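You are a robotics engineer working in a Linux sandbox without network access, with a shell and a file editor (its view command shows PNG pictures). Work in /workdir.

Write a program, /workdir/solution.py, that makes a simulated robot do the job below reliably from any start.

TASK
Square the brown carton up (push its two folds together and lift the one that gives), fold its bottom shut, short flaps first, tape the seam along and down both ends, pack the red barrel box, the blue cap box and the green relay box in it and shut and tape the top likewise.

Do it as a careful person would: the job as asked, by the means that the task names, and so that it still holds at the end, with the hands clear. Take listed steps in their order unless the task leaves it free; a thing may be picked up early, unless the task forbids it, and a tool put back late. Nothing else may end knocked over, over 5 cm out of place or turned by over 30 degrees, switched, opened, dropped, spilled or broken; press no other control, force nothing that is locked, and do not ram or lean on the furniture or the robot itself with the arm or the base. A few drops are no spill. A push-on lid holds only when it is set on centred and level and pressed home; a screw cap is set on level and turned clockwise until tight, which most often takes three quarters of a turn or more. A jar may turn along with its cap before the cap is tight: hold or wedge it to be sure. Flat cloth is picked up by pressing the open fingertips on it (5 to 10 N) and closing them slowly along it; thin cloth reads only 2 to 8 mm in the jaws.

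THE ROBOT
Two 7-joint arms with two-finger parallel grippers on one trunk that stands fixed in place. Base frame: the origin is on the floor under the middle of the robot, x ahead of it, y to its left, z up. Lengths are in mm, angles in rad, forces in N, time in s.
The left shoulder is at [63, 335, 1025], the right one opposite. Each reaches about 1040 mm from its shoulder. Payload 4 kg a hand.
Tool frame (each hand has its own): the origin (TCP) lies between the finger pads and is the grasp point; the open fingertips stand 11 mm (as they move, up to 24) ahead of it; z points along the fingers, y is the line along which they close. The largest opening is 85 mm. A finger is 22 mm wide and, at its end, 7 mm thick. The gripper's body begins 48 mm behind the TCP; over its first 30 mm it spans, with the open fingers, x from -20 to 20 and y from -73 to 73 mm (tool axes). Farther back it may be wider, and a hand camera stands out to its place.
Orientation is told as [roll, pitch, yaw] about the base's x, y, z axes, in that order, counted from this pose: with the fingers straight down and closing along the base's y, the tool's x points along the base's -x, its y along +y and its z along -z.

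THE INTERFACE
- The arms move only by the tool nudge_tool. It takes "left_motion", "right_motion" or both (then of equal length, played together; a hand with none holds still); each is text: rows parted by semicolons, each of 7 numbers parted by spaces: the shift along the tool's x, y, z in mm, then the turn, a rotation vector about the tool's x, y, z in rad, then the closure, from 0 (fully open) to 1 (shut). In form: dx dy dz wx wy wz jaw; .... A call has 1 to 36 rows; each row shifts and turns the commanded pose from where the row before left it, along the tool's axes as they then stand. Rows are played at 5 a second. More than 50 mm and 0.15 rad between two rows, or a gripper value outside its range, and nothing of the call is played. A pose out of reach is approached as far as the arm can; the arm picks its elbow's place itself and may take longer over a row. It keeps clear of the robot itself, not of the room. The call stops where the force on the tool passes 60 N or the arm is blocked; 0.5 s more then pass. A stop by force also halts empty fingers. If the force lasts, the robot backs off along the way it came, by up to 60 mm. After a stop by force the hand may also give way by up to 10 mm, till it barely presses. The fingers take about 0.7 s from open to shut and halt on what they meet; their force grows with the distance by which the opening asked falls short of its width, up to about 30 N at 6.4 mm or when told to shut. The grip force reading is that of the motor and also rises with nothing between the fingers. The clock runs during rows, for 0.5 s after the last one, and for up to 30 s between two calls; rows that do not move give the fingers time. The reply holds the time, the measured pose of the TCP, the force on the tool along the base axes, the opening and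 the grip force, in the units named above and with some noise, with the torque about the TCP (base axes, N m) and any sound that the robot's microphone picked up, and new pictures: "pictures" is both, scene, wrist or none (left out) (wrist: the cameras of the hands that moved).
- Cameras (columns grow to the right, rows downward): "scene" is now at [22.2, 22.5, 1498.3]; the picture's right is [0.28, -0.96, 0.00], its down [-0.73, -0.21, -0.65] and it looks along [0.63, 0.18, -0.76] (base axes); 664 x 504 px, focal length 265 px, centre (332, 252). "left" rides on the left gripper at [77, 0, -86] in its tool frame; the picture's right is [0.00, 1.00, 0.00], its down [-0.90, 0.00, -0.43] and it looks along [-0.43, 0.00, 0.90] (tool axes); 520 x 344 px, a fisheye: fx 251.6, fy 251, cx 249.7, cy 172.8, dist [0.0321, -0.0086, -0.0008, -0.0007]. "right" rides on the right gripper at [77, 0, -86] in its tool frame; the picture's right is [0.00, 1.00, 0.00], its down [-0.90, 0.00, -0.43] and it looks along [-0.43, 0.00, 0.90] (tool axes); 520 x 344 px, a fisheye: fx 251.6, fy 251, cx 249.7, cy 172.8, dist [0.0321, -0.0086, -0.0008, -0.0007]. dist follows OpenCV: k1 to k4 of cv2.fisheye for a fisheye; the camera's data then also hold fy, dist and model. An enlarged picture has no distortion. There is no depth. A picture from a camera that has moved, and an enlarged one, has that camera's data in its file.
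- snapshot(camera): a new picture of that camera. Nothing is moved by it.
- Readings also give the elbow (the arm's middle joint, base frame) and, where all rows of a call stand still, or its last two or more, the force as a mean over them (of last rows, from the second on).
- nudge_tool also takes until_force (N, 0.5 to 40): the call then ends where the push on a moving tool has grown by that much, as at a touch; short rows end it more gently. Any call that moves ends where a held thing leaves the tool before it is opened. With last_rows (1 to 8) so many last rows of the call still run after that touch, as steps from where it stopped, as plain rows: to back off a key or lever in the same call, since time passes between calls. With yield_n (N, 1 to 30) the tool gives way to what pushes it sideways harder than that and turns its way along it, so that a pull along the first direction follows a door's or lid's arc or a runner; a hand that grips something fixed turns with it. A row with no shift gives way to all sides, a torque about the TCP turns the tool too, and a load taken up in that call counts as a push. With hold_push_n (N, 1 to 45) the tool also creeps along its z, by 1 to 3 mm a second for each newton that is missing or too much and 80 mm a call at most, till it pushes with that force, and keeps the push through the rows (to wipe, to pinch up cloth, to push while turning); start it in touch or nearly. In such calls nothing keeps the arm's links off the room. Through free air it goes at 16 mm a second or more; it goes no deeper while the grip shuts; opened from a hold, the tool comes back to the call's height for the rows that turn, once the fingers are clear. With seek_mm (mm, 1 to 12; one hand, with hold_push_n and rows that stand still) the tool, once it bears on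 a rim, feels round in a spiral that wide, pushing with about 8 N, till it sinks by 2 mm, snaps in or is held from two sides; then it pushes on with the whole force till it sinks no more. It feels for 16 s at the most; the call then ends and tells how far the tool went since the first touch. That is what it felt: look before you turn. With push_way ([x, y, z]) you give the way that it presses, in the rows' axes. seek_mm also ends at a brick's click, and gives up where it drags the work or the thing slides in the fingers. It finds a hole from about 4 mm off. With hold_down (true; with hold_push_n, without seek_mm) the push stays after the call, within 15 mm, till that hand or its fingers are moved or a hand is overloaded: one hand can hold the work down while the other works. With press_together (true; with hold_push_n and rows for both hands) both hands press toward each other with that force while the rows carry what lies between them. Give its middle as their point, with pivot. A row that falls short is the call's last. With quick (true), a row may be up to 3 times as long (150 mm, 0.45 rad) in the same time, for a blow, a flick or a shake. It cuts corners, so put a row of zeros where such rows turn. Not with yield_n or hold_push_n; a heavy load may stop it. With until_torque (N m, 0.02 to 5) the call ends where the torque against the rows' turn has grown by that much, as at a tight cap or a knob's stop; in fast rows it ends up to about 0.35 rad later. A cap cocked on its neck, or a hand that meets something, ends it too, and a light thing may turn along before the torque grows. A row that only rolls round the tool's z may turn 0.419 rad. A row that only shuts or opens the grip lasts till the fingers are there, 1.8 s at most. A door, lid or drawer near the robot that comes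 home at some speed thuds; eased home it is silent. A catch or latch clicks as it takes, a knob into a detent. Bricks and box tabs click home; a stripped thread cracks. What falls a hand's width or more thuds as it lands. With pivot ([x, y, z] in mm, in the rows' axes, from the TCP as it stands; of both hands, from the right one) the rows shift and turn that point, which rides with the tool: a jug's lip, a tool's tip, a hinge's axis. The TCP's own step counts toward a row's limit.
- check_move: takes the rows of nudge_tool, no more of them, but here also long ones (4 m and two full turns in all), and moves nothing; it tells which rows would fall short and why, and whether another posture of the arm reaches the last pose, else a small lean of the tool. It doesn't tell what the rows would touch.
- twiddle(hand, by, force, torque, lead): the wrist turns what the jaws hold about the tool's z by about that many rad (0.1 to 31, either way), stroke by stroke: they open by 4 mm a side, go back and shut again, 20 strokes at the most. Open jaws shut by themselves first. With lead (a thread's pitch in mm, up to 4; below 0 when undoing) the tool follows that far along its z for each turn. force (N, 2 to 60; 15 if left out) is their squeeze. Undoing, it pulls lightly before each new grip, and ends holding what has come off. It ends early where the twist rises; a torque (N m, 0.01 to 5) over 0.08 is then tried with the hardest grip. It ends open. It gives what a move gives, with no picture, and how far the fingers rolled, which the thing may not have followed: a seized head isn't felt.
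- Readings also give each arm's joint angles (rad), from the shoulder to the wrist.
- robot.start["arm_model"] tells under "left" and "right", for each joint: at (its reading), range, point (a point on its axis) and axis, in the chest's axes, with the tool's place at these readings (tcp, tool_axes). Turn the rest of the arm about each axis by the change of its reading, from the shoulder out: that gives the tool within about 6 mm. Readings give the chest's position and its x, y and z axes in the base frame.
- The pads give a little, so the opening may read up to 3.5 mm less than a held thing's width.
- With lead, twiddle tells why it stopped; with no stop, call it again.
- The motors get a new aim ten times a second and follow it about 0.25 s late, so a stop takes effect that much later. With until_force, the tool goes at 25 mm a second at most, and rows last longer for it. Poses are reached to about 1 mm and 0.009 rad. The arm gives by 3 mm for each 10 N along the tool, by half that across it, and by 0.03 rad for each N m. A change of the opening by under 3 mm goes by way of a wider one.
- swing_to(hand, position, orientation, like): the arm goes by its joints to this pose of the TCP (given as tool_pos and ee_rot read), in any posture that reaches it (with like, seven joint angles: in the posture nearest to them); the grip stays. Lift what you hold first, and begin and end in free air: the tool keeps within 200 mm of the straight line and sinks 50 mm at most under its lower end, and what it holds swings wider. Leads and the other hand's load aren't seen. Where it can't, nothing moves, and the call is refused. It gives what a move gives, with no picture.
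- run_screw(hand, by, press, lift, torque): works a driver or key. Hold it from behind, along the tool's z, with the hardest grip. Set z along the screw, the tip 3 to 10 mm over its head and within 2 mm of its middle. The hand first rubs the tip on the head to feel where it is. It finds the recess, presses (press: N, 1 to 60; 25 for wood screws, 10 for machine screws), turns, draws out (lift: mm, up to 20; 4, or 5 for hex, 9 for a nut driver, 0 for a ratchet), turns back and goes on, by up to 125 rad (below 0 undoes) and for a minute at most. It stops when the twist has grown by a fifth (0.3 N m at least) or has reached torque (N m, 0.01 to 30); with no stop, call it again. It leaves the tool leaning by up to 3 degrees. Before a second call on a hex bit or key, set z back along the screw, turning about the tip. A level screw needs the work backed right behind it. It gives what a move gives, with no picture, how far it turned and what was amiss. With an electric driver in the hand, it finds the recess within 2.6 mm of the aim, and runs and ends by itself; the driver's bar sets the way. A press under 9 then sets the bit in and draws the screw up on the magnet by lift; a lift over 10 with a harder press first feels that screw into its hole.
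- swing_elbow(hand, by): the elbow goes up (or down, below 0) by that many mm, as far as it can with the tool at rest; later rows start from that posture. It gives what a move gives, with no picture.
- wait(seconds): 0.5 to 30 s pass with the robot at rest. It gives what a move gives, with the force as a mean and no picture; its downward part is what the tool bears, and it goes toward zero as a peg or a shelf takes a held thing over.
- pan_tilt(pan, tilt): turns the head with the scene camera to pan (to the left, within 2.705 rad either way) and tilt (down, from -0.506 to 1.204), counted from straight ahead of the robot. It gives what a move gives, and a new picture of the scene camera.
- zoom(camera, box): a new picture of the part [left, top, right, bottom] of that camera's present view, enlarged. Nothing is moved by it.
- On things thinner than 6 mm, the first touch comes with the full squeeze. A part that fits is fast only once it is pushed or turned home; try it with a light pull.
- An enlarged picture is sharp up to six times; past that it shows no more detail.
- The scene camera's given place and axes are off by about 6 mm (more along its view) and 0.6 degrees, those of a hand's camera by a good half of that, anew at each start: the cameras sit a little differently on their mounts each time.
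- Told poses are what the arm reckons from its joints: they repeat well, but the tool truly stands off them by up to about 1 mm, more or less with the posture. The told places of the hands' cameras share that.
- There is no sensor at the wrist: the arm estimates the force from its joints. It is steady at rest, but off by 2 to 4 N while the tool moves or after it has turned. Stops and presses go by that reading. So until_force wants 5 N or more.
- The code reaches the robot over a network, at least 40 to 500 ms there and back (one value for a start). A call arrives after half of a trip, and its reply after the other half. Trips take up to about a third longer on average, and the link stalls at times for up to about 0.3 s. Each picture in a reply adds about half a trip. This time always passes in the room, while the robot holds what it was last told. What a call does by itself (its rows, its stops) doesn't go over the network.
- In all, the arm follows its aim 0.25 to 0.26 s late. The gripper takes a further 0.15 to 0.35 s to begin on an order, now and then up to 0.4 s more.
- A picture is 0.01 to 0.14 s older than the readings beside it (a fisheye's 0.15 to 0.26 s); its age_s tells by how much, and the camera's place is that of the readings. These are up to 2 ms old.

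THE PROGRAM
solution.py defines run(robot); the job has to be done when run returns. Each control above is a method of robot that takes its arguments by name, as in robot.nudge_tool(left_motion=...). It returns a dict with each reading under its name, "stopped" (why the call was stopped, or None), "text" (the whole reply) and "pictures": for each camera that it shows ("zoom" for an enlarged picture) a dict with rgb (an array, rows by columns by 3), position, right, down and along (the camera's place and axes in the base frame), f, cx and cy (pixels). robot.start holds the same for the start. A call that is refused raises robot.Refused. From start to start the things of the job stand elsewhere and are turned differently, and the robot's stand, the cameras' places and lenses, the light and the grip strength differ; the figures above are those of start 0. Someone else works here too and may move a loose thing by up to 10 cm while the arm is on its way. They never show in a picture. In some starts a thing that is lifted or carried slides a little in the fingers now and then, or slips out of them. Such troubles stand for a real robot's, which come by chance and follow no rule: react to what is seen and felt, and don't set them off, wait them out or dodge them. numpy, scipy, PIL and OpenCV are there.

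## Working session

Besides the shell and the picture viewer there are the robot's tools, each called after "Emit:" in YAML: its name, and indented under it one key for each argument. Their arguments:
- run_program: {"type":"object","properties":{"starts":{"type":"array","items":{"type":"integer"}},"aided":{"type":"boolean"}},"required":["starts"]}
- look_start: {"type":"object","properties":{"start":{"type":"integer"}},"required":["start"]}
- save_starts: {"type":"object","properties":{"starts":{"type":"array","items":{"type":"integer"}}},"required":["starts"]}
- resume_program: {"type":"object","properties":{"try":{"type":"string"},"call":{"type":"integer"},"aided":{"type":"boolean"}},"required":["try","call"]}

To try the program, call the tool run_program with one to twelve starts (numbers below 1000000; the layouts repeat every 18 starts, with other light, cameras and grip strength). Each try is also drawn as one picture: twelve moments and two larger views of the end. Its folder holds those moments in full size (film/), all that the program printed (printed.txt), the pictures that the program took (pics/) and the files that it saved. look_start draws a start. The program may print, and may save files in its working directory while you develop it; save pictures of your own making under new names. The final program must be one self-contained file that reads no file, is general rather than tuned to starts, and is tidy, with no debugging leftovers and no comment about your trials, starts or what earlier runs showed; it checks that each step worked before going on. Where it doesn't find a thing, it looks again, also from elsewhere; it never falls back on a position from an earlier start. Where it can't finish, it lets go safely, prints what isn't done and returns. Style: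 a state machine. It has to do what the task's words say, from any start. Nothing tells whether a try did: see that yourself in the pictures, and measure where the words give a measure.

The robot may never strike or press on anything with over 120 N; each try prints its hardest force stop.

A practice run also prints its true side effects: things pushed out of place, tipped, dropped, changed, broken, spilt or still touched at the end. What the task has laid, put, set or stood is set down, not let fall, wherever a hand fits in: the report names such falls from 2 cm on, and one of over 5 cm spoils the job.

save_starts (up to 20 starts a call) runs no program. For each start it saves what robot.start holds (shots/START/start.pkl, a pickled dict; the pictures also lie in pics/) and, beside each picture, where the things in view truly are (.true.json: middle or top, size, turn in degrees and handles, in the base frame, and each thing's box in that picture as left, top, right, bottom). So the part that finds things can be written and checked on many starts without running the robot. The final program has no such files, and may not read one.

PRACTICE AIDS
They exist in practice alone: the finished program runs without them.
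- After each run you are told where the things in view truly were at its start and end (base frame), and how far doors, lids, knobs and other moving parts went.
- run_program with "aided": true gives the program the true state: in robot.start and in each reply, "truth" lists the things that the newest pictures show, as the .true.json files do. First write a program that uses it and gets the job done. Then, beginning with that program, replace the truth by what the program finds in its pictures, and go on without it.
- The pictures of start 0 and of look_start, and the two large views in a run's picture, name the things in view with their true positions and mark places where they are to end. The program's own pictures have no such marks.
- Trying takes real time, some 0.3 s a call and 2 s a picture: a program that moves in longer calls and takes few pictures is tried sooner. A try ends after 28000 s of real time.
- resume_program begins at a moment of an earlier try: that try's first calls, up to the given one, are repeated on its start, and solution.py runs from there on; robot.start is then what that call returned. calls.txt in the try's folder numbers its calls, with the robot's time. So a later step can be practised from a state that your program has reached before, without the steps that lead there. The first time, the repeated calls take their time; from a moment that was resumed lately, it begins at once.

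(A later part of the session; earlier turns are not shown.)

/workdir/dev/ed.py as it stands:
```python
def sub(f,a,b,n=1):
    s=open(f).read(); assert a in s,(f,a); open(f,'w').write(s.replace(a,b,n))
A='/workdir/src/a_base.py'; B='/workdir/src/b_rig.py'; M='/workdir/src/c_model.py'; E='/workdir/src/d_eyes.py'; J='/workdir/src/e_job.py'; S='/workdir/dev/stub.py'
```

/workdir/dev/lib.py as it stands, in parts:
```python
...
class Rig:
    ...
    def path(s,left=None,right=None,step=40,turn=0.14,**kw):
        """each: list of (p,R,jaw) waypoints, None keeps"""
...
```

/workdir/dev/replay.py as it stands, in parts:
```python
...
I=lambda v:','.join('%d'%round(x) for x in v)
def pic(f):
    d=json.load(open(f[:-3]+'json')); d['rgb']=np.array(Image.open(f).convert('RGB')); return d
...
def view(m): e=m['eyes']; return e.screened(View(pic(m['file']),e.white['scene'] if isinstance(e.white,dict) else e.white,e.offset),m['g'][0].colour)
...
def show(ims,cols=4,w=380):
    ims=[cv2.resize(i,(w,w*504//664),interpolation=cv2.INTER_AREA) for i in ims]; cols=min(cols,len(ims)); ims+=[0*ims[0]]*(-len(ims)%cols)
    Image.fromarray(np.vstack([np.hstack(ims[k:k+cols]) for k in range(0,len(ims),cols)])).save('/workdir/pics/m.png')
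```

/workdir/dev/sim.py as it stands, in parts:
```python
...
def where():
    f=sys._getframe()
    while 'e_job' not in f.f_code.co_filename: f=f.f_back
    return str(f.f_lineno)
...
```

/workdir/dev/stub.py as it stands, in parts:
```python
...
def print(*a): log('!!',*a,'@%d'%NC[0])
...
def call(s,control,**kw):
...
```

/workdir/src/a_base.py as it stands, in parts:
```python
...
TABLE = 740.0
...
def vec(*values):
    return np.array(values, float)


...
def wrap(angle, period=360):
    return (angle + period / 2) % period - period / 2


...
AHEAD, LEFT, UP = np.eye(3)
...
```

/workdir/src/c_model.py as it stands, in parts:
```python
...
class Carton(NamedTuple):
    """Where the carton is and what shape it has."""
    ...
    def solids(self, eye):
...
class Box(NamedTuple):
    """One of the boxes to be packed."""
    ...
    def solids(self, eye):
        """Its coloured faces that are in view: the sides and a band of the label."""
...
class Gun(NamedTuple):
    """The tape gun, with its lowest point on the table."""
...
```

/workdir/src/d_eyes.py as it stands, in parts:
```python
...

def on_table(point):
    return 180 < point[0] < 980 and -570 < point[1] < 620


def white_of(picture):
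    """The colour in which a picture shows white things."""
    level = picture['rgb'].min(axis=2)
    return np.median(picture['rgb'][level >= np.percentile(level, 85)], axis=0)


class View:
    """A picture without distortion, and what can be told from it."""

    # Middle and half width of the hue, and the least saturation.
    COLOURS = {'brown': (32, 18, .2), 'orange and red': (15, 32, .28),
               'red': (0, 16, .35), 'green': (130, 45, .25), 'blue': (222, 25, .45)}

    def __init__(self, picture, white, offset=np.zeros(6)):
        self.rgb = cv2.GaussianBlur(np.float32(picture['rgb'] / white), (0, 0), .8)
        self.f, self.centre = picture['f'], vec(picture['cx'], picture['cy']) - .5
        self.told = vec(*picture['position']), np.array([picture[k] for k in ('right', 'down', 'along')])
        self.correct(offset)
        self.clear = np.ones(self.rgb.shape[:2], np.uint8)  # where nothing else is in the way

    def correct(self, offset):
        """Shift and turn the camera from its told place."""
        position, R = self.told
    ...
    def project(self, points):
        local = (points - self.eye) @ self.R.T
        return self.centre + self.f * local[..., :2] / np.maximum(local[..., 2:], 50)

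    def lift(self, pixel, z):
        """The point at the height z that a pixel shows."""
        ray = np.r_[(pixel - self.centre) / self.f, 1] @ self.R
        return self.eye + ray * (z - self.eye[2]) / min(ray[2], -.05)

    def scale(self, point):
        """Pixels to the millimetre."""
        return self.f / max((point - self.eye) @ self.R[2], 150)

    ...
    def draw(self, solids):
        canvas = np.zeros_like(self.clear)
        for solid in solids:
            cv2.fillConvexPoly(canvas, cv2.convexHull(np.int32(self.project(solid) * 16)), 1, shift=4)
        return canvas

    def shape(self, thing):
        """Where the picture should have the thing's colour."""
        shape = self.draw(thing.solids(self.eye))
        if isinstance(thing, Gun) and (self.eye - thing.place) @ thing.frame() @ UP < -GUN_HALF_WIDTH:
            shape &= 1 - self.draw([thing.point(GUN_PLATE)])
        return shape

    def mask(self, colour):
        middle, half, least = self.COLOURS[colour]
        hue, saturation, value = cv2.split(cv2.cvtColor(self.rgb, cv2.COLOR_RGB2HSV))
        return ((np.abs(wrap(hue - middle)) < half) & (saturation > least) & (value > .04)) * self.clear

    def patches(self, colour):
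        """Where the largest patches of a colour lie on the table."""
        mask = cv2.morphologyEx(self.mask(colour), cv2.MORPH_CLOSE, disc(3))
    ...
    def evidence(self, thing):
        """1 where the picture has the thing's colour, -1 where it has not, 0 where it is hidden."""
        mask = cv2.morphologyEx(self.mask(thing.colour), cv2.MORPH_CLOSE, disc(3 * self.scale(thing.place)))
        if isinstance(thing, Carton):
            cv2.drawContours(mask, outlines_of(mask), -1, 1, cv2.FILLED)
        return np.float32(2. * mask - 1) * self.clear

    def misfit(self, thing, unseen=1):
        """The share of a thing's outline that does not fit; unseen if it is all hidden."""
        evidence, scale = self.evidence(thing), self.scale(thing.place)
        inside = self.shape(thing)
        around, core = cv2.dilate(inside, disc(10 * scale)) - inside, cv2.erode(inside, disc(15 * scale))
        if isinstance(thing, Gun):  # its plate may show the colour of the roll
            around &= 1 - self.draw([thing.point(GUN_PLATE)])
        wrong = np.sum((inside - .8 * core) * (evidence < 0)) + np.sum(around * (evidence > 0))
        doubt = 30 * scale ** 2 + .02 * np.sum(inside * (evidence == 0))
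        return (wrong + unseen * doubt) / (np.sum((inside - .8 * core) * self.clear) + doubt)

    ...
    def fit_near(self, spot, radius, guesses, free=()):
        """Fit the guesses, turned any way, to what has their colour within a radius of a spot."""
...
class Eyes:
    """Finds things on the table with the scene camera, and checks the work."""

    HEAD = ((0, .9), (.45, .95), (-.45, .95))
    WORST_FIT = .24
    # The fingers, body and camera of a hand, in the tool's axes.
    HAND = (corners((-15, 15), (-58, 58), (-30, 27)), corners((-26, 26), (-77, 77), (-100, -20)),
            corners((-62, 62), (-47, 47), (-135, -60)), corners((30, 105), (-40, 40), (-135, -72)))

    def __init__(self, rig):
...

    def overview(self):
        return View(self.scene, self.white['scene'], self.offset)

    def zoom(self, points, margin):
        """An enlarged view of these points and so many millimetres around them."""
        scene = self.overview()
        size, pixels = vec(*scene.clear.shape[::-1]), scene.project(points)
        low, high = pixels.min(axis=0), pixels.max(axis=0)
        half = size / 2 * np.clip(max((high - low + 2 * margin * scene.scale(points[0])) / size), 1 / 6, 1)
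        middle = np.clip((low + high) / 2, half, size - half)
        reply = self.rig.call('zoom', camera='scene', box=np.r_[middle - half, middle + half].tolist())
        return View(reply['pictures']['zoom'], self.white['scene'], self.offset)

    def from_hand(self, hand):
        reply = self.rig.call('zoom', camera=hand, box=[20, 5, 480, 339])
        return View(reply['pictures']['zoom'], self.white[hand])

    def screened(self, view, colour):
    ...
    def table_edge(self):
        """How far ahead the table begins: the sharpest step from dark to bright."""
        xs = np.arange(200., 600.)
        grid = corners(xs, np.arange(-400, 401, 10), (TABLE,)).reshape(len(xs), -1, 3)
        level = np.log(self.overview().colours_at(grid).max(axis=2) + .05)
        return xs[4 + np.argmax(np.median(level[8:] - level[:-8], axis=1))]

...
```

View /workdir/pics/m.png

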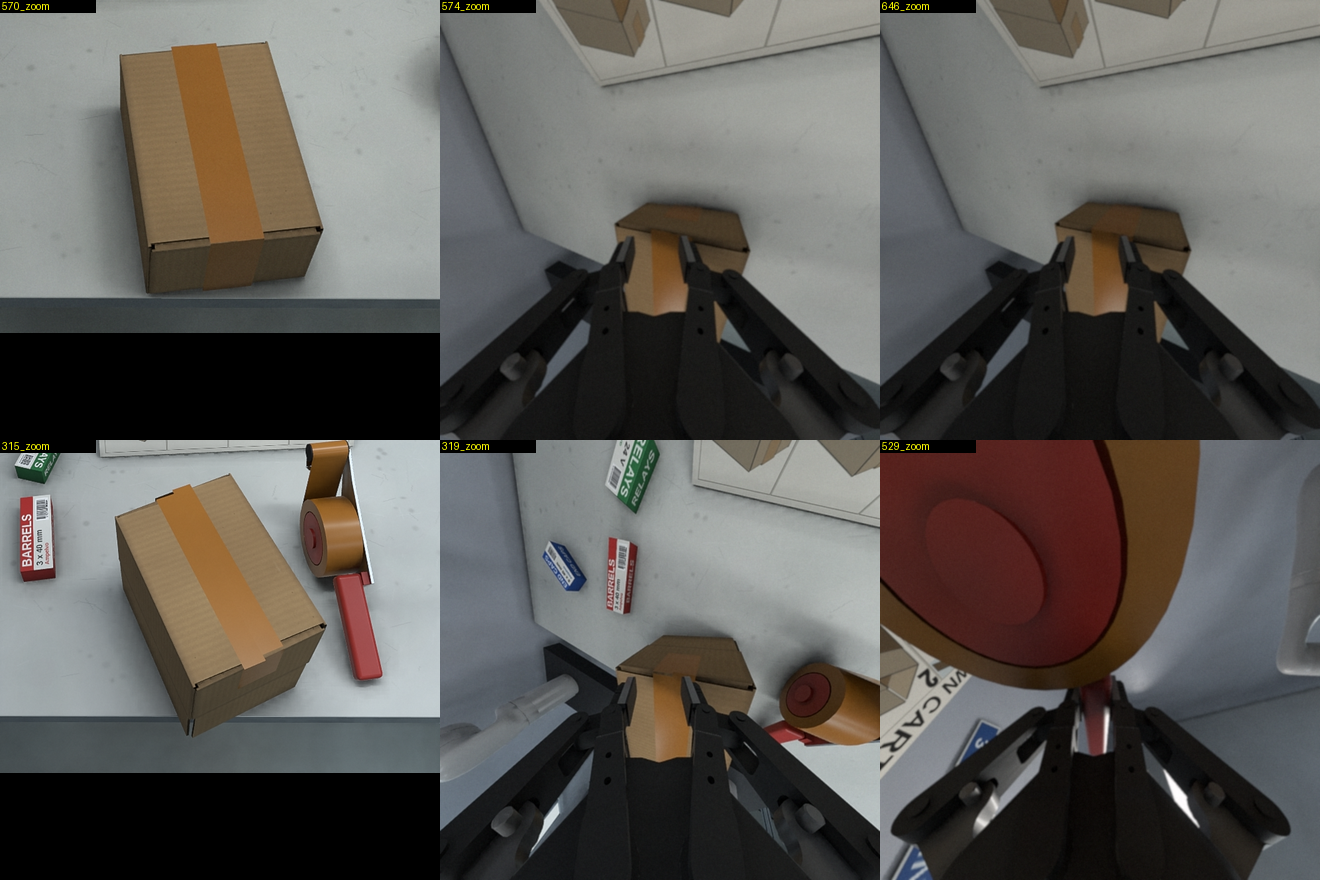

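```bash
cd /workdir && cat runs/074_start2030/pics/319_zoom.json | tr -d ' \n'; echo; cat runs/074_start2016/pics/000_left.json | tr -d ' \n'; echo; python3 - <<'E'
import sys; sys.path.insert(0,'dev')
from ed import *
sub(E,'''        self.f, self.centre = picture['f']''','''        self.clipped = picture['rgb'] > 248
        self.f, self.centre = picture['f']''')
sub(E,'''        return ((np.abs(wrap(hue - middle)) < half) & (saturation > least) & (value > .04)) * self.clear
''','''        mask = (np.abs(wrap(hue - middle)) < half) & (saturation > least) & (value > .04)
        if abs(middle - 32) < half:  # overexposed, brown and orange fade to yellow
            mask |= self.clipped[..., 0] & ~self.clipped[..., 2] & (np.abs(hue - 50) < 20) & (saturation > .03)
        return mask * self.clear
''')
sub(E,'''        return np.float32(2. * mask - 1) * self.clear''','''        return np.float32(np.where(mask, 1, .6 * self.clipped.all(axis=2) - 1)) * self.clear''')
sub(E,'''(inside - .8 * core) * (evidence < 0))''','''(inside - .8 * core) * np.maximum(-evidence, 0))''')
E
cat > /tmp/t.py <<'E'
exec(open('/workdir/dev/replay.py').read())
P='/workdir/runs/074_start2016/pics/'
w=white_of(pic(P+'007_scene.png')); ims=[]
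def ov(f,v,t):
    im=pic(f)['rgb']; k=v.mask(t.colour)>0; im[k]=im[k]*.7+(0,70,0)
    cv2.drawContours(im,cv2.findContours(v.draw(t.solids(v.eye)),cv2.RETR_LIST,cv2.CHAIN_APPROX_NONE)[0],-1,(255,0,255),1); ims.append(im)
for f,t,r in (('011',Carton('lying',vec(595,85,TABLE),90,88),300),('008',Gun(vec(609,-331,TABLE),10),200),('011',Box('red',vec(557,268,TABLE),126),90),('011',Box('blue',vec(609,408,TABLE),-42),70),('011',Box('green',vec(746,320,TABLE),-67),70)):
    v=View(pic(P+f+'_zoom.png'),w); c=v.fit_near(t.place+30*UP,r,[t]); print(t.colour,I(c.place-t.place),round(c.yaw-t.yaw),'m%.2f'%v.misfit(c)); ov(P+f+'_zoom.png',v,c)
e=Eyes.__new__(Eyes); e.scene=pic(P+'007_scene.png'); e.white={'scene':w}; e.offset=np.zeros(6); print('edge',e.table_edge(),609-214)
show(ims+[e.scene['rgb']],3,440)
E
python3 /tmp/t.py
```

```text
{"position":[546.6,-16.8,1039.0],"right":[0.3497,-0.8606,-0.3704],"down":[-0.7751,-0.4877,0.4017],"along":[-0.5264,0.1466,-0.8375],"f":161.3,"cx":259.1,"cy":261.3,"age_s":0.225}
{"position":[440.3,356.1,1079.7],"right":[-0.0024,1.0,-0.001],"down":[0.9018,0.0026,0.4321],"along":[0.4321,0.0002,-0.9018],"f":251.6,"cx":249.7,"cy":172.8,"fy":251.0,"dist":[0.0321,-0.0086,-0.0008,-0.0007],"model":"fisheye","age_s":0.25}
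brown -9,5,0 2 m0.15
orange and red -7,6,0 -3 m0.17
red -15,0,0 -2 m0.37
blue -13,1,0 177 m0.44
green -14,3,0 182 m0.40
edge 381.0 395
```

View /workdir/pics/m.png

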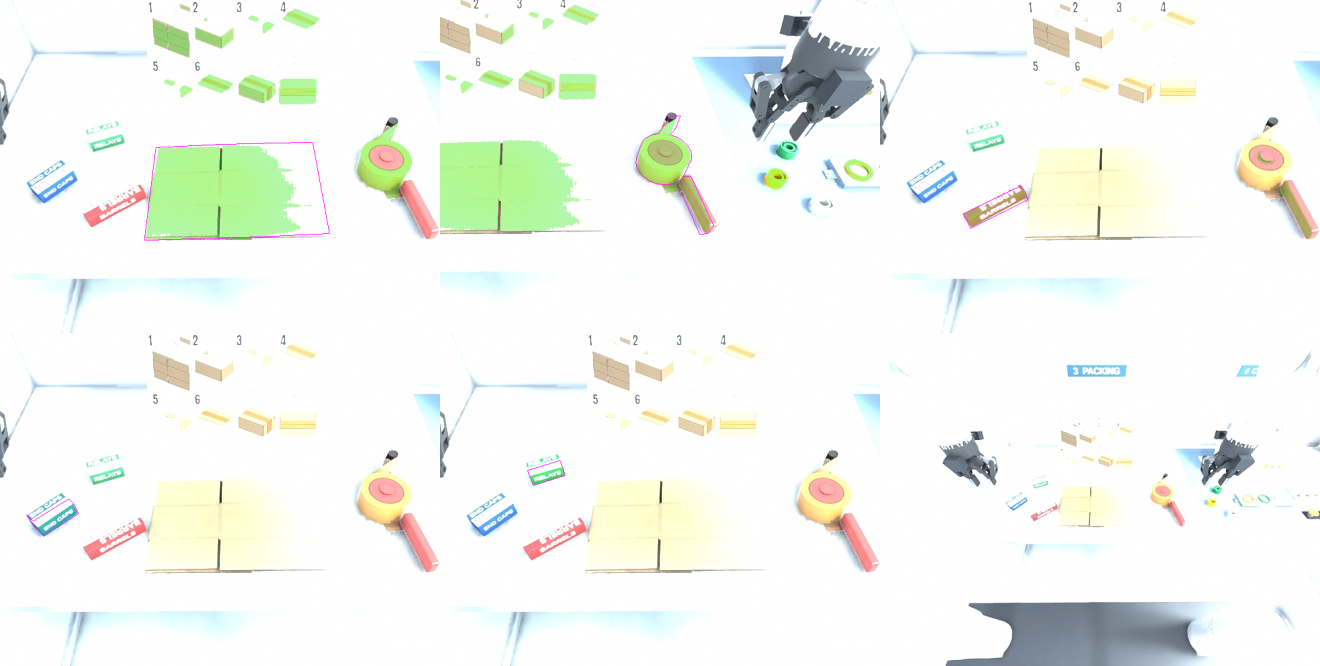

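```bash
cd /workdir && cp bak/src073/d_eyes.py src/d_eyes.py && python3 - <<'E'
import sys; sys.path.insert(0,'dev')
from ed import *
sub(E,'''    """A picture without distortion, and what can be told from it."""
''','''    """A picture, and what can be told from it."""
''')
sub(E,''' 'blue': (222, 25, .45)}
''',''' 'blue': (222, 25, .45)}
    OVEREXPOSED = {'brown': (42, 24, .1), 'orange and red': (24, 42, .15),
                   'red': (0, 16, .2), 'green': (140, 45, .15), 'blue': (212, 35, .35)}
''')
sub(E,'''        self.rgb = cv2.GaussianBlur(np.float32(picture['rgb'] / white), (0, 0), .8)
        self.f, self.centre = picture['f'], vec(picture['cx'], picture['cy']) - .5
''','''        brightest = 252 / white.max()
        self.rgb = cv2.GaussianBlur(np.float32(np.minimum(picture['rgb'] / white, brightest)), (0, 0), .8)
        self.overexposed = self.rgb.max(axis=2) > .98 * brightest
        self.f, self.centre = picture['f'], vec(picture['cx'], picture['cy']) - .5
        self.fisheye = picture.get('model') == 'fisheye'
''')
sub(E,'''        return self.centre + self.f * local[..., :2] / np.maximum(local[..., 2:], 50)
''','''        flat = local[..., :2] / np.maximum(local[..., 2:], 50)
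        return self.centre + self.f * (bent(flat, np.arctan) if self.fisheye else flat)
''')
sub(E,'''        ray = np.r_[(pixel - self.centre) / self.f, 1] @ self.R
''','''        flat = (pixel - self.centre) / self.f
        ray = np.r_[bent(flat, np.tan) if self.fisheye else flat, 1] @ self.R
''')
sub(E,'''def on_table(point):''','''def bent(vectors, function):
    """The vectors with a function applied to their lengths."""
    lengths = np.linalg.norm(vectors, axis=-1, keepdims=True) + 1e-9
    return vectors * function(lengths) / lengths


def on_table(point):''')
sub(E,'''        middle, half, least = self.COLOURS[colour]
        hue, saturation, value = cv2.split(cv2.cvtColor(self.rgb, cv2.COLOR_RGB2HSV))
        return ((np.abs(wrap(hue - middle)) < half) & (saturation > least) & (value > .04)) * self.clear
''','''        hue, saturation, value = cv2.split(cv2.cvtColor(self.rgb, cv2.COLOR_RGB2HSV))
        pale, plain = ((np.abs(wrap(hue - middle)) < half) & (saturation > least) & (value > .04)
                       for middle, half, least in (self.OVEREXPOSED[colour], self.COLOURS[colour]))
        return np.where(self.overexposed, pale, plain) * self.clear
''')
sub(E,'''        """1 where the picture has the thing's colour, -1 where it has not, 0 where it is hidden."""''','''        """1 where the picture has the thing's colour, down to -1 where it surely has not, 0 where it is hidden."""''')
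sub(E,'''        return np.float32(2. * mask - 1) * self.clear''','''        return np.float32(np.where(mask, 1, .6 * self.overexposed - 1)) * self.clear''')
sub(E,'''        wrong = np.sum((inside - .8 * core) * (evidence < 0)) + np.sum(around * (evidence > 0))''','''        wrong = np.sum(around * (evidence > 0) - (inside - .8 * core) * np.minimum(evidence, 0))''')
# cameras
sub(E,'''    """Finds things on the table with the scene camera, and checks the work."""''','''    """Finds things on the table, and checks the work."""''')
sub(E,'''    def overview(self):
        return View(self.scene, self.white['scene'], self.offset)

    def zoom(self, points, margin):
        """An enlarged view of these points and so many millimetres around them."""
        scene = self.overview()
        size, pixels = vec(*scene.clear.shape[::-1]), scene.project(points)
        low, high = pixels.min(axis=0), pixels.max(axis=0)
        half = size / 2 * np.clip(max((high - low + 2 * margin * scene.scale(points[0])) / size), 1 / 6, 1)
        middle = np.clip((low + high) / 2, half, size - half)
        reply = self.rig.call('zoom', camera='scene', box=np.r_[middle - half, middle + half].tolist())
        return View(reply['pictures']['zoom'], self.white['scene'], self.offset)

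    def from_hand(self, hand):
        reply = self.rig.call('zoom', camera=hand, box=[20, 5, 480, 339])
        return View(reply['pictures']['zoom'], self.white[hand])
''','''    def view(self, camera, picture):
        return View(picture, self.white[camera], self.offset * (camera == 'scene'))

    def overview(self, camera='scene'):
        if camera == 'scene':
            return self.view(camera, self.scene)
        return self.view(camera, self.rig.call('snapshot', camera=camera)['pictures'][camera])

    def enlarged(self, camera, box):
        return self.view(camera, self.rig.call('zoom', camera=camera, box=box)['pictures']['zoom'])

    def zoom(self, points, margin, camera='scene'):
        """An enlarged view of these points and so many millimetres around them."""
        whole = self.overview(camera)
        size, pixels = vec(*whole.clear.shape[::-1]), whole.project(points)
        low, high = pixels.min(axis=0), pixels.max(axis=0)
        half = size / 2 * np.clip(max((high - low + 2 * margin * whole.scale(points[0])) / size), 1 / 6, .9)
        middle = np.clip((low + high) / 2, half, size - half)
        return self.enlarged(camera, np.r_[middle - half, middle + half].tolist())

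    def from_hand(self, hand):
        return self.enlarged(hand, [20, 5, 480, 339])
''')
E
grep -n "park\b\|def park" src/*.py | head -20; grep -n "search\|\.find(" src/e_job.py | cut -c1-140
```

```text
src/e_job.py:103:                 self.rig.held['left'] and self.put_box_back, self.park]
src/e_job.py:122:    def park(self):
src/e_job.py:136:        self.park()
src/e_job.py:217:        self.park()
src/e_job.py:303:        self.park()
src/e_job.py:351:        self.park()
src/e_job.py:418:        self.park()
src/e_job.py:686:        self.park()
137:        self.carton = self.eyes.find(self.carton, free=free)
218:        flat = self.carton = eyes.search(Carton('lying', TABLE * UP, 90, shear=88))
228:        self.gun = self.gun_home = eyes.search(Gun(TABLE * UP, 0))
230:        self.loose = [eyes.search(Box(colour, TABLE * UP, 0)) for colour in BOXES]
307:        self.carton = self.before_tumble = self.eyes.find(*guesses, free=('shear',))
352:        self.carton = self.eyes.find(carton._replace(**{kind: SET * angle}), carton, free=('long',))
409:        gun = self.eyes.find(*self.gun.on_each_side(), free=('roll', 'pitch'))
413:        self.gun = gun if tilted and gap < 40 else self.eyes.find(*rests)
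597:            box = self.eyes.find(*self.loose[0].on_each_side())
654:        self.carton = self.eyes.find(self.carton)
```

```bash
cd /workdir && wc -l src/* && cat src/d_eyes.py
```

```text
  128 src/a_base.py
  229 src/b_rig.py
  147 src/c_model.py
  323 src/d_eyes.py
  689 src/e_job.py
    5 src/f_run.py
 1521 total


def disc(radius):
    return cv2.getStructuringElement(cv2.MORPH_ELLIPSE, (2 * round(radius) + 1,) * 2)


def outlines_of(mask):
    return cv2.findContours(mask, cv2.RETR_EXTERNAL, cv2.CHAIN_APPROX_SIMPLE)[0]


def bent(vectors, function):
    """The vectors with a function applied to their lengths."""
    lengths = np.linalg.norm(vectors, axis=-1, keepdims=True) + 1e-9
    return vectors * function(lengths) / lengths


def on_table(point):
    return 180 < point[0] < 980 and -570 < point[1] < 620


def white_of(picture):
    """The colour in which a picture shows white things."""
    level = picture['rgb'].min(axis=2)
    return np.median(picture['rgb'][level >= np.percentile(level, 85)], axis=0)


class View:
    """A picture, and what can be told from it."""

    # Middle and half width of the hue, and the least saturation.
    COLOURS = {'brown': (32, 18, .2), 'orange and red': (15, 32, .28),
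               'red': (0, 16, .35), 'green': (130, 45, .25), 'blue': (222, 25, .45)}
    OVEREXPOSED = {'brown': (42, 24, .1), 'orange and red': (24, 42, .15),
                   'red': (0, 16, .2), 'green': (140, 45, .15), 'blue': (212, 35, .35)}

    def __init__(self, picture, white, offset=np.zeros(6)):
        brightest = 252 / white.max()
        self.rgb = cv2.GaussianBlur(np.float32(np.minimum(picture['rgb'] / white, brightest)), (0, 0), .8)
        self.overexposed = self.rgb.max(axis=2) > .98 * brightest
        self.f, self.centre = picture['f'], vec(picture['cx'], picture['cy']) - .5
        self.fisheye = picture.get('model') == 'fisheye'
        self.told = vec(*picture['position']), np.array([picture[k] for k in ('right', 'down', 'along')])
        self.correct(offset)
        self.clear = np.ones(self.rgb.shape[:2], np.uint8)  # where nothing else is in the way

    def correct(self, offset):
        """Shift and turn the camera from its told place."""
        position, R = self.told
        self.eye, self.R = position + offset[:3] @ R, turn(offset[3:], 1) @ R

    def project(self, points):
        local = (points - self.eye) @ self.R.T
        flat = local[..., :2] / np.maximum(local[..., 2:], 50)
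        return self.centre + self.f * (bent(flat, np.arctan) if self.fisheye else flat)

    def lift(self, pixel, z):
        """The point at the height z that a pixel shows."""
        flat = (pixel - self.centre) / self.f
        ray = np.r_[bent(flat, np.tan) if self.fisheye else flat, 1] @ self.R
        return self.eye + ray * (z - self.eye[2]) / min(ray[2], -.05)

    def scale(self, point):
        """Pixels to the millimetre."""
        return self.f / max((point - self.eye) @ self.R[2], 150)

    def colours_at(self, points):
        pixels = np.float32(self.project(points))
        return cv2.remap(self.rgb, pixels[..., 0], pixels[..., 1], cv2.INTER_LINEAR)

    def draw(self, solids):
        canvas = np.zeros_like(self.clear)
        for solid in solids:
            cv2.fillConvexPoly(canvas, cv2.convexHull(np.int32(self.project(solid) * 16)), 1, shift=4)
        return canvas

    def shape(self, thing):
        """Where the picture should have the thing's colour."""
        shape = self.draw(thing.solids(self.eye))
        if isinstance(thing, Gun) and (self.eye - thing.place) @ thing.frame() @ UP < -GUN_HALF_WIDTH:
            shape &= 1 - self.draw([thing.point(GUN_PLATE)])
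        return shape

    def mask(self, colour):
        hue, saturation, value = cv2.split(cv2.cvtColor(self.rgb, cv2.COLOR_RGB2HSV))
        pale, plain = ((np.abs(wrap(hue - middle)) < half) & (saturation > least) & (value > .04)
                       for middle, half, least in (self.OVEREXPOSED[colour], self.COLOURS[colour]))
        return np.where(self.overexposed, pale, plain) * self.clear

    def patches(self, colour):
        """Where the largest patches of a colour lie on the table."""
        mask = cv2.morphologyEx(self.mask(colour), cv2.MORPH_CLOSE, disc(3))
        _, _, stats, middles = cv2.connectedComponentsWithStats(mask)
        spots = [self.lift(middles[k], TABLE + 30) for k in 1 + np.argsort(-stats[1:, cv2.CC_STAT_AREA])]
        return list(filter(on_table, spots))[:4]

    def evidence(self, thing):
        """1 where the picture has the thing's colour, down to -1 where it surely has not, 0 where it is hidden."""
        mask = cv2.morphologyEx(self.mask(thing.colour), cv2.MORPH_CLOSE, disc(3 * self.scale(thing.place)))
        if isinstance(thing, Carton):
            cv2.drawContours(mask, outlines_of(mask), -1, 1, cv2.FILLED)
        return np.float32(np.where(mask, 1, .6 * self.overexposed - 1)) * self.clear

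    def misfit(self, thing, unseen=1):
        """The share of a thing's outline that does not fit; unseen if it is all hidden."""
        evidence, scale = self.evidence(thing), self.scale(thing.place)
        inside = self.shape(thing)
        around, core = cv2.dilate(inside, disc(10 * scale)) - inside, cv2.erode(inside, disc(15 * scale))
        if isinstance(thing, Gun):  # its plate may show the colour of the roll
            around &= 1 - self.draw([thing.point(GUN_PLATE)])
        wrong = np.sum(around * (evidence > 0) - (inside - .8 * core) * np.minimum(evidence, 0))
        doubt = 30 * scale ** 2 + .02 * np.sum(inside * (evidence == 0))
        return (wrong + unseen * doubt) / (np.sum((inside - .8 * core) * self.clear) + doubt)

    def fit(self, guesses, free=()):
        """Vary the place, yaw and free fields of the best guesses till an outline covers its colour."""
        scale = self.scale(guesses[0].place)
        evidence = cv2.GaussianBlur(self.evidence(guesses[0]), (0, 0), max(1, 1.5 * scale))

        def varied(thing, steps):
            turned = {name: getattr(thing, name) + step for name, step in zip(('yaw', *free), steps[2:])}
            return thing._replace(place=thing.place + vec(*steps[:2], 0), **turned)

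        def loss(thing):
            return -np.vdot(evidence, np.float32(self.shape(thing))) / scale ** 2

        def refined(thing):
            for size in (12, -3):
                simplex = size * np.eye(len(free) + 4)[:, 1:]
                thing = varied(thing, minimize(
                    lambda steps: loss(varied(thing, steps)) + np.linalg.norm(steps), simplex[0],
                    method='Nelder-Mead', options={'initial_simplex': simplex, 'xatol': .3, 'fatol': 20}).x)
            return thing

        return min(map(refined, sorted(guesses, key=loss)[:6]), key=loss)

    def fit_near(self, spot, radius, guesses, free=()):
        """Fit the guesses, turned any way, to what has their colour within a radius of a spot."""
        def middle_of(mask):
            moments = cv2.moments(mask)
            return self.lift(vec(moments['m10'], moments['m01']) / max(moments['m00'], 1), spot[2])

        def centred(thing):
            thing = thing._replace(place=vec(*spot[:2], thing.place[2]))
            return thing._replace(place=thing.place + middle - middle_of(self.shape(thing)))

        ring = spot + radius * np.array([(cosd(a), sind(a), 0) for a in range(0, 360, 30)])
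        middle = middle_of(self.mask(guesses[0].colour) & self.draw([ring]))
        turns = range(-75, 91, 15) if isinstance(guesses[0], Carton) else range(-170, 181, 10)
        return self.fit([centred(guess._replace(yaw=guess.yaw + angle)) for guess in guesses for angle in turns], free)

    def contrast(self, first, last, across):
        """How much the faintest part of a stripe between two points differs from its sides."""
        offsets = np.add.outer((-45, 0, 45), (-12, -8, 8, 12)).reshape(-1, 1) * across
        colours = np.log(self.colours_at(np.linspace(first, last, 24)[:, None] + offsets) + .02)
        sides = colours.reshape(12, 2, 3, 4, 3).mean(axis=(1, 3))
        return np.linalg.norm(vec(-.5, 1, -.5) @ sides, axis=1).min()


class Eyes:
    """Finds things on the table, and checks the work."""

    HEAD = ((0, .9), (.45, .95), (-.45, .95))
    WORST_FIT = .24
    # The fingers, body and camera of a hand, in the tool's axes.
    HAND = (corners((-15, 15), (-58, 58), (-30, 27)), corners((-26, 26), (-77, 77), (-100, -20)),
            corners((-62, 62), (-47, 47), (-135, -60)), corners((30, 105), (-40, 40), (-135, -72)))

    def __init__(self, rig):
        self.rig = rig
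        self.offset = np.zeros(6)  # of the scene camera on its mount
        self.white = {camera: white_of(picture) for camera, picture in rig.reply['pictures'].items()}
        self.scene = None
        self.known = {}  # the carton and the gun, by colour
        self.drawings = []

    def turn_head(self, pan, tilt):
        self.scene = self.rig.call('pan_tilt', pan=pan, tilt=tilt)['pictures']['scene']
        self.white['scene'] = white_of(self.scene)

    def view(self, camera, picture):
        return View(picture, self.white[camera], self.offset * (camera == 'scene'))

    def overview(self, camera='scene'):
        if camera == 'scene':
            return self.view(camera, self.scene)
        return self.view(camera, self.rig.call('snapshot', camera=camera)['pictures'][camera])

    def enlarged(self, camera, box):
        return self.view(camera, self.rig.call('zoom', camera=camera, box=box)['pictures']['zoom'])

    def zoom(self, points, margin, camera='scene'):
        """An enlarged view of these points and so many millimetres around them."""
        whole = self.overview(camera)
        size, pixels = vec(*whole.clear.shape[::-1]), whole.project(points)
        low, high = pixels.min(axis=0), pixels.max(axis=0)
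        half = size / 2 * np.clip(max((high - low + 2 * margin * whole.scale(points[0])) / size), 1 / 6, .9)
        middle = np.clip((low + high) / 2, half, size - half)
        return self.enlarged(camera, np.r_[middle - half, middle + half].tolist())

    def from_hand(self, hand):
        return self.enlarged(hand, [20, 5, 480, 339])

    def screened(self, view, colour):
        """The view, less the arms and the known things of other colours."""
        solids = [solid for other in self.known.values() if other.colour != colour
                  for solid in other.solids(view.eye)]
        hidden = cv2.dilate(view.draw(solids + self.drawings), disc(2))
        for hand, arm in self.rig.arms.items():
            p, R, joints, _ = arm.forward(self.rig.joints(hand))
            hidden |= view.draw([p + part @ R.T for part in self.HAND])
            chain = [joints[1], joints[3], joints[5], p - 150 * R[:, 2]]
            for point in np.vstack(np.linspace(chain[:-1], chain[1:], 12)):
                cv2.circle(hidden, np.int32(view.project(point)).tolist(), round(56 * view.scale(point)), 1, -1)
        view.clear = 1 - hidden
        return view

    def view_of(self, things):
        eye = vec(*self.scene['position'])
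        points = np.vstack([solid for thing in things for solid in thing.solids(eye)])
        return self.screened(self.zoom(points, 35), things[0].colour)

    def measure(self, guesses, free=()):
        """The thing near the guesses, or None if it is not there."""
        for _ in range(2):
            view = self.view_of(guesses)
            thing = view.fit(guesses, free)
            if distance(thing, guesses[0]) < 20:
                break
            guesses = [thing]
        if view.misfit(thing) > self.WORST_FIT or not on_table(thing.place):
            return None
        if not isinstance(thing, Box):
            self.known[thing.colour] = thing
        return thing

    def examine(self, spot, guesses, free):
        """The thing that lies turned any way near a spot, or None."""
        radius = 1.2 * np.linalg.norm(np.vstack(guesses[0].solids(spot)) - guesses[0].place, axis=1).max() + 20
        view = self.screened(self.zoom(spot[None], radius), guesses[0].colour)
        thing = view.fit_near(spot, radius, guesses, free)
        return self.measure([thing], free) if view.misfit(thing) < 2 * self.WORST_FIT else None

    def search(self, *guesses, free=()):
        """Look for a thing all over the table, with the head turned several ways."""
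        for head in self.HEAD:
            self.turn_head(*head)
            spots = self.screened(self.overview(), guesses[0].colour).patches(guesses[0].colour)
            thing = next(filter(None, (self.examine(spot, guesses, free) for spot in spots)), None)
            if head != self.HEAD[0]:
                self.turn_head(*self.HEAD[0])
            if thing:
                return thing
        raise Trouble(f'the {guesses[0].name} is not to be seen')

    def find(self, *guesses, free=()):
        """Look for a thing where it should be, and else all over the table."""
        return self.measure(guesses, free) or self.search(*guesses, free=free)

    def confirm(self, thing):
        """Make sure that nobody has moved a thing while the hands came near."""
        view = self.view_of([thing])
        seen, misfit = view.fit([thing]), view.misfit(thing, unseen=0)
        shifted = distance(seen, thing) > 6 or abs(seen.yaw - thing.yaw) > 6
        if misfit > 1.5 * self.WORST_FIT or shifted and misfit > view.misfit(seen, unseen=0) + .02:
            raise Trouble(f'the {thing.name} has moved')

    def by_tape(self, turned, unturned):
        """Of two stances of the carton with like outlines, the one that has tape on its seam."""
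        view = self.view_of([turned, unturned])
        turned, unturned = view.fit([turned]), view.fit([unturned])
        stayed = view.contrast(*unturned.seam()) > view.contrast(*turned.seam()) + TAPE_CONTRAST
        return unturned if stayed else turned

    def note_drawings(self):
        """Remember the brown drawings on the leaflet, not to take them for the carton."""
        view = self.screened(self.zoom(corners((650, 950), (-400, 300), (TABLE, TABLE + 150)), 0), None)
        mask = cv2.dilate(view.mask('brown'), disc(2))
        patches = [np.array([view.lift(pixel, TABLE + 80) for pixel in cv2.convexHull(outline)[:, 0]])
                   for outline in outlines_of(mask)]
        self.drawings = [patch for patch in patches if patch[:, 0].min() > 600]

    def table_edge(self):
        """How far ahead the table begins: the sharpest step from dark to bright."""
        xs = np.arange(200., 600.)
        grid = corners(xs, np.arange(-400, 401, 10), (TABLE,)).reshape(len(xs), -1, 3)
        level = np.log(self.overview().colours_at(grid).max(axis=2) + .05)
        return xs[4 + np.argmax(np.median(level[8:] - level[:-8], axis=1))]

    def sight_tips(self, hand):
        """A view of the shut fingertips against the carton, their place and their pixel."""
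        pose = self.rig.measured(hand)
        tip = pose.p + reach_of_tips(SHUT) * pose.R[:, 2]
        view = self.zoom(tip[None], 60)
        pixel, scale = view.project(tip), view.scale(tip)
        fingers = corners((-10.5, 10.5), (-6, 6), (-40, -1)), corners((-7, 7), (-12.5, 12.5), (-60, -5))
        low, high = np.int32(pixel - vec(22, 16) * scale), np.int32(pixel + vec(22, 16) * scale)
        pattern = view.draw([tip + part @ pose.R.T for part in fingers])[low[1]:high[1], low[0]:high[0]]
        warmth = view.rgb[..., 0] - view.rgb[..., 2]
        grey = np.uint8(warmth < .25 * np.percentile(warmth, 80))
        error, _, found, _ = cv2.minMaxLoc(cv2.matchTemplate(grey, pattern, cv2.TM_SQDIFF))
        if error < .14 * pattern.size and np.linalg.norm(found - low) < 45 * scale:
            return view, tip, pixel + found - low
        return None

    def calibrate(self, sightings):
        """Find how the scene camera sits on its mount from where it shows the fingertips."""
        if len(sightings) < 4:
            raise Trouble('the fingertips are not to be seen')

        def residuals(offset):
            errors = [offset / (6, 6, 9, .6, .6, .6)]
            for view, tip, pixel in sightings:
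                view.correct(offset)
                errors.append((view.project(tip) - pixel) / view.scale(tip) / .7)
            return np.concatenate(errors)

        self.offset = least_squares(residuals, self.offset, loss='soft_l1', f_scale=2).x

    def hub(self):
        """Where the right hand's camera shows the red hub of the gun that it holds."""
        mask = cv2.morphologyEx(self.from_hand('right').mask('red'), cv2.MORPH_OPEN, disc(4))
        largest = [cv2.convexHull(outline) for outline in sorted(outlines_of(mask), key=cv2.contourArea)[-1:]]
        return cv2.drawContours(np.zeros_like(mask), largest, -1, 1, cv2.FILLED)
```

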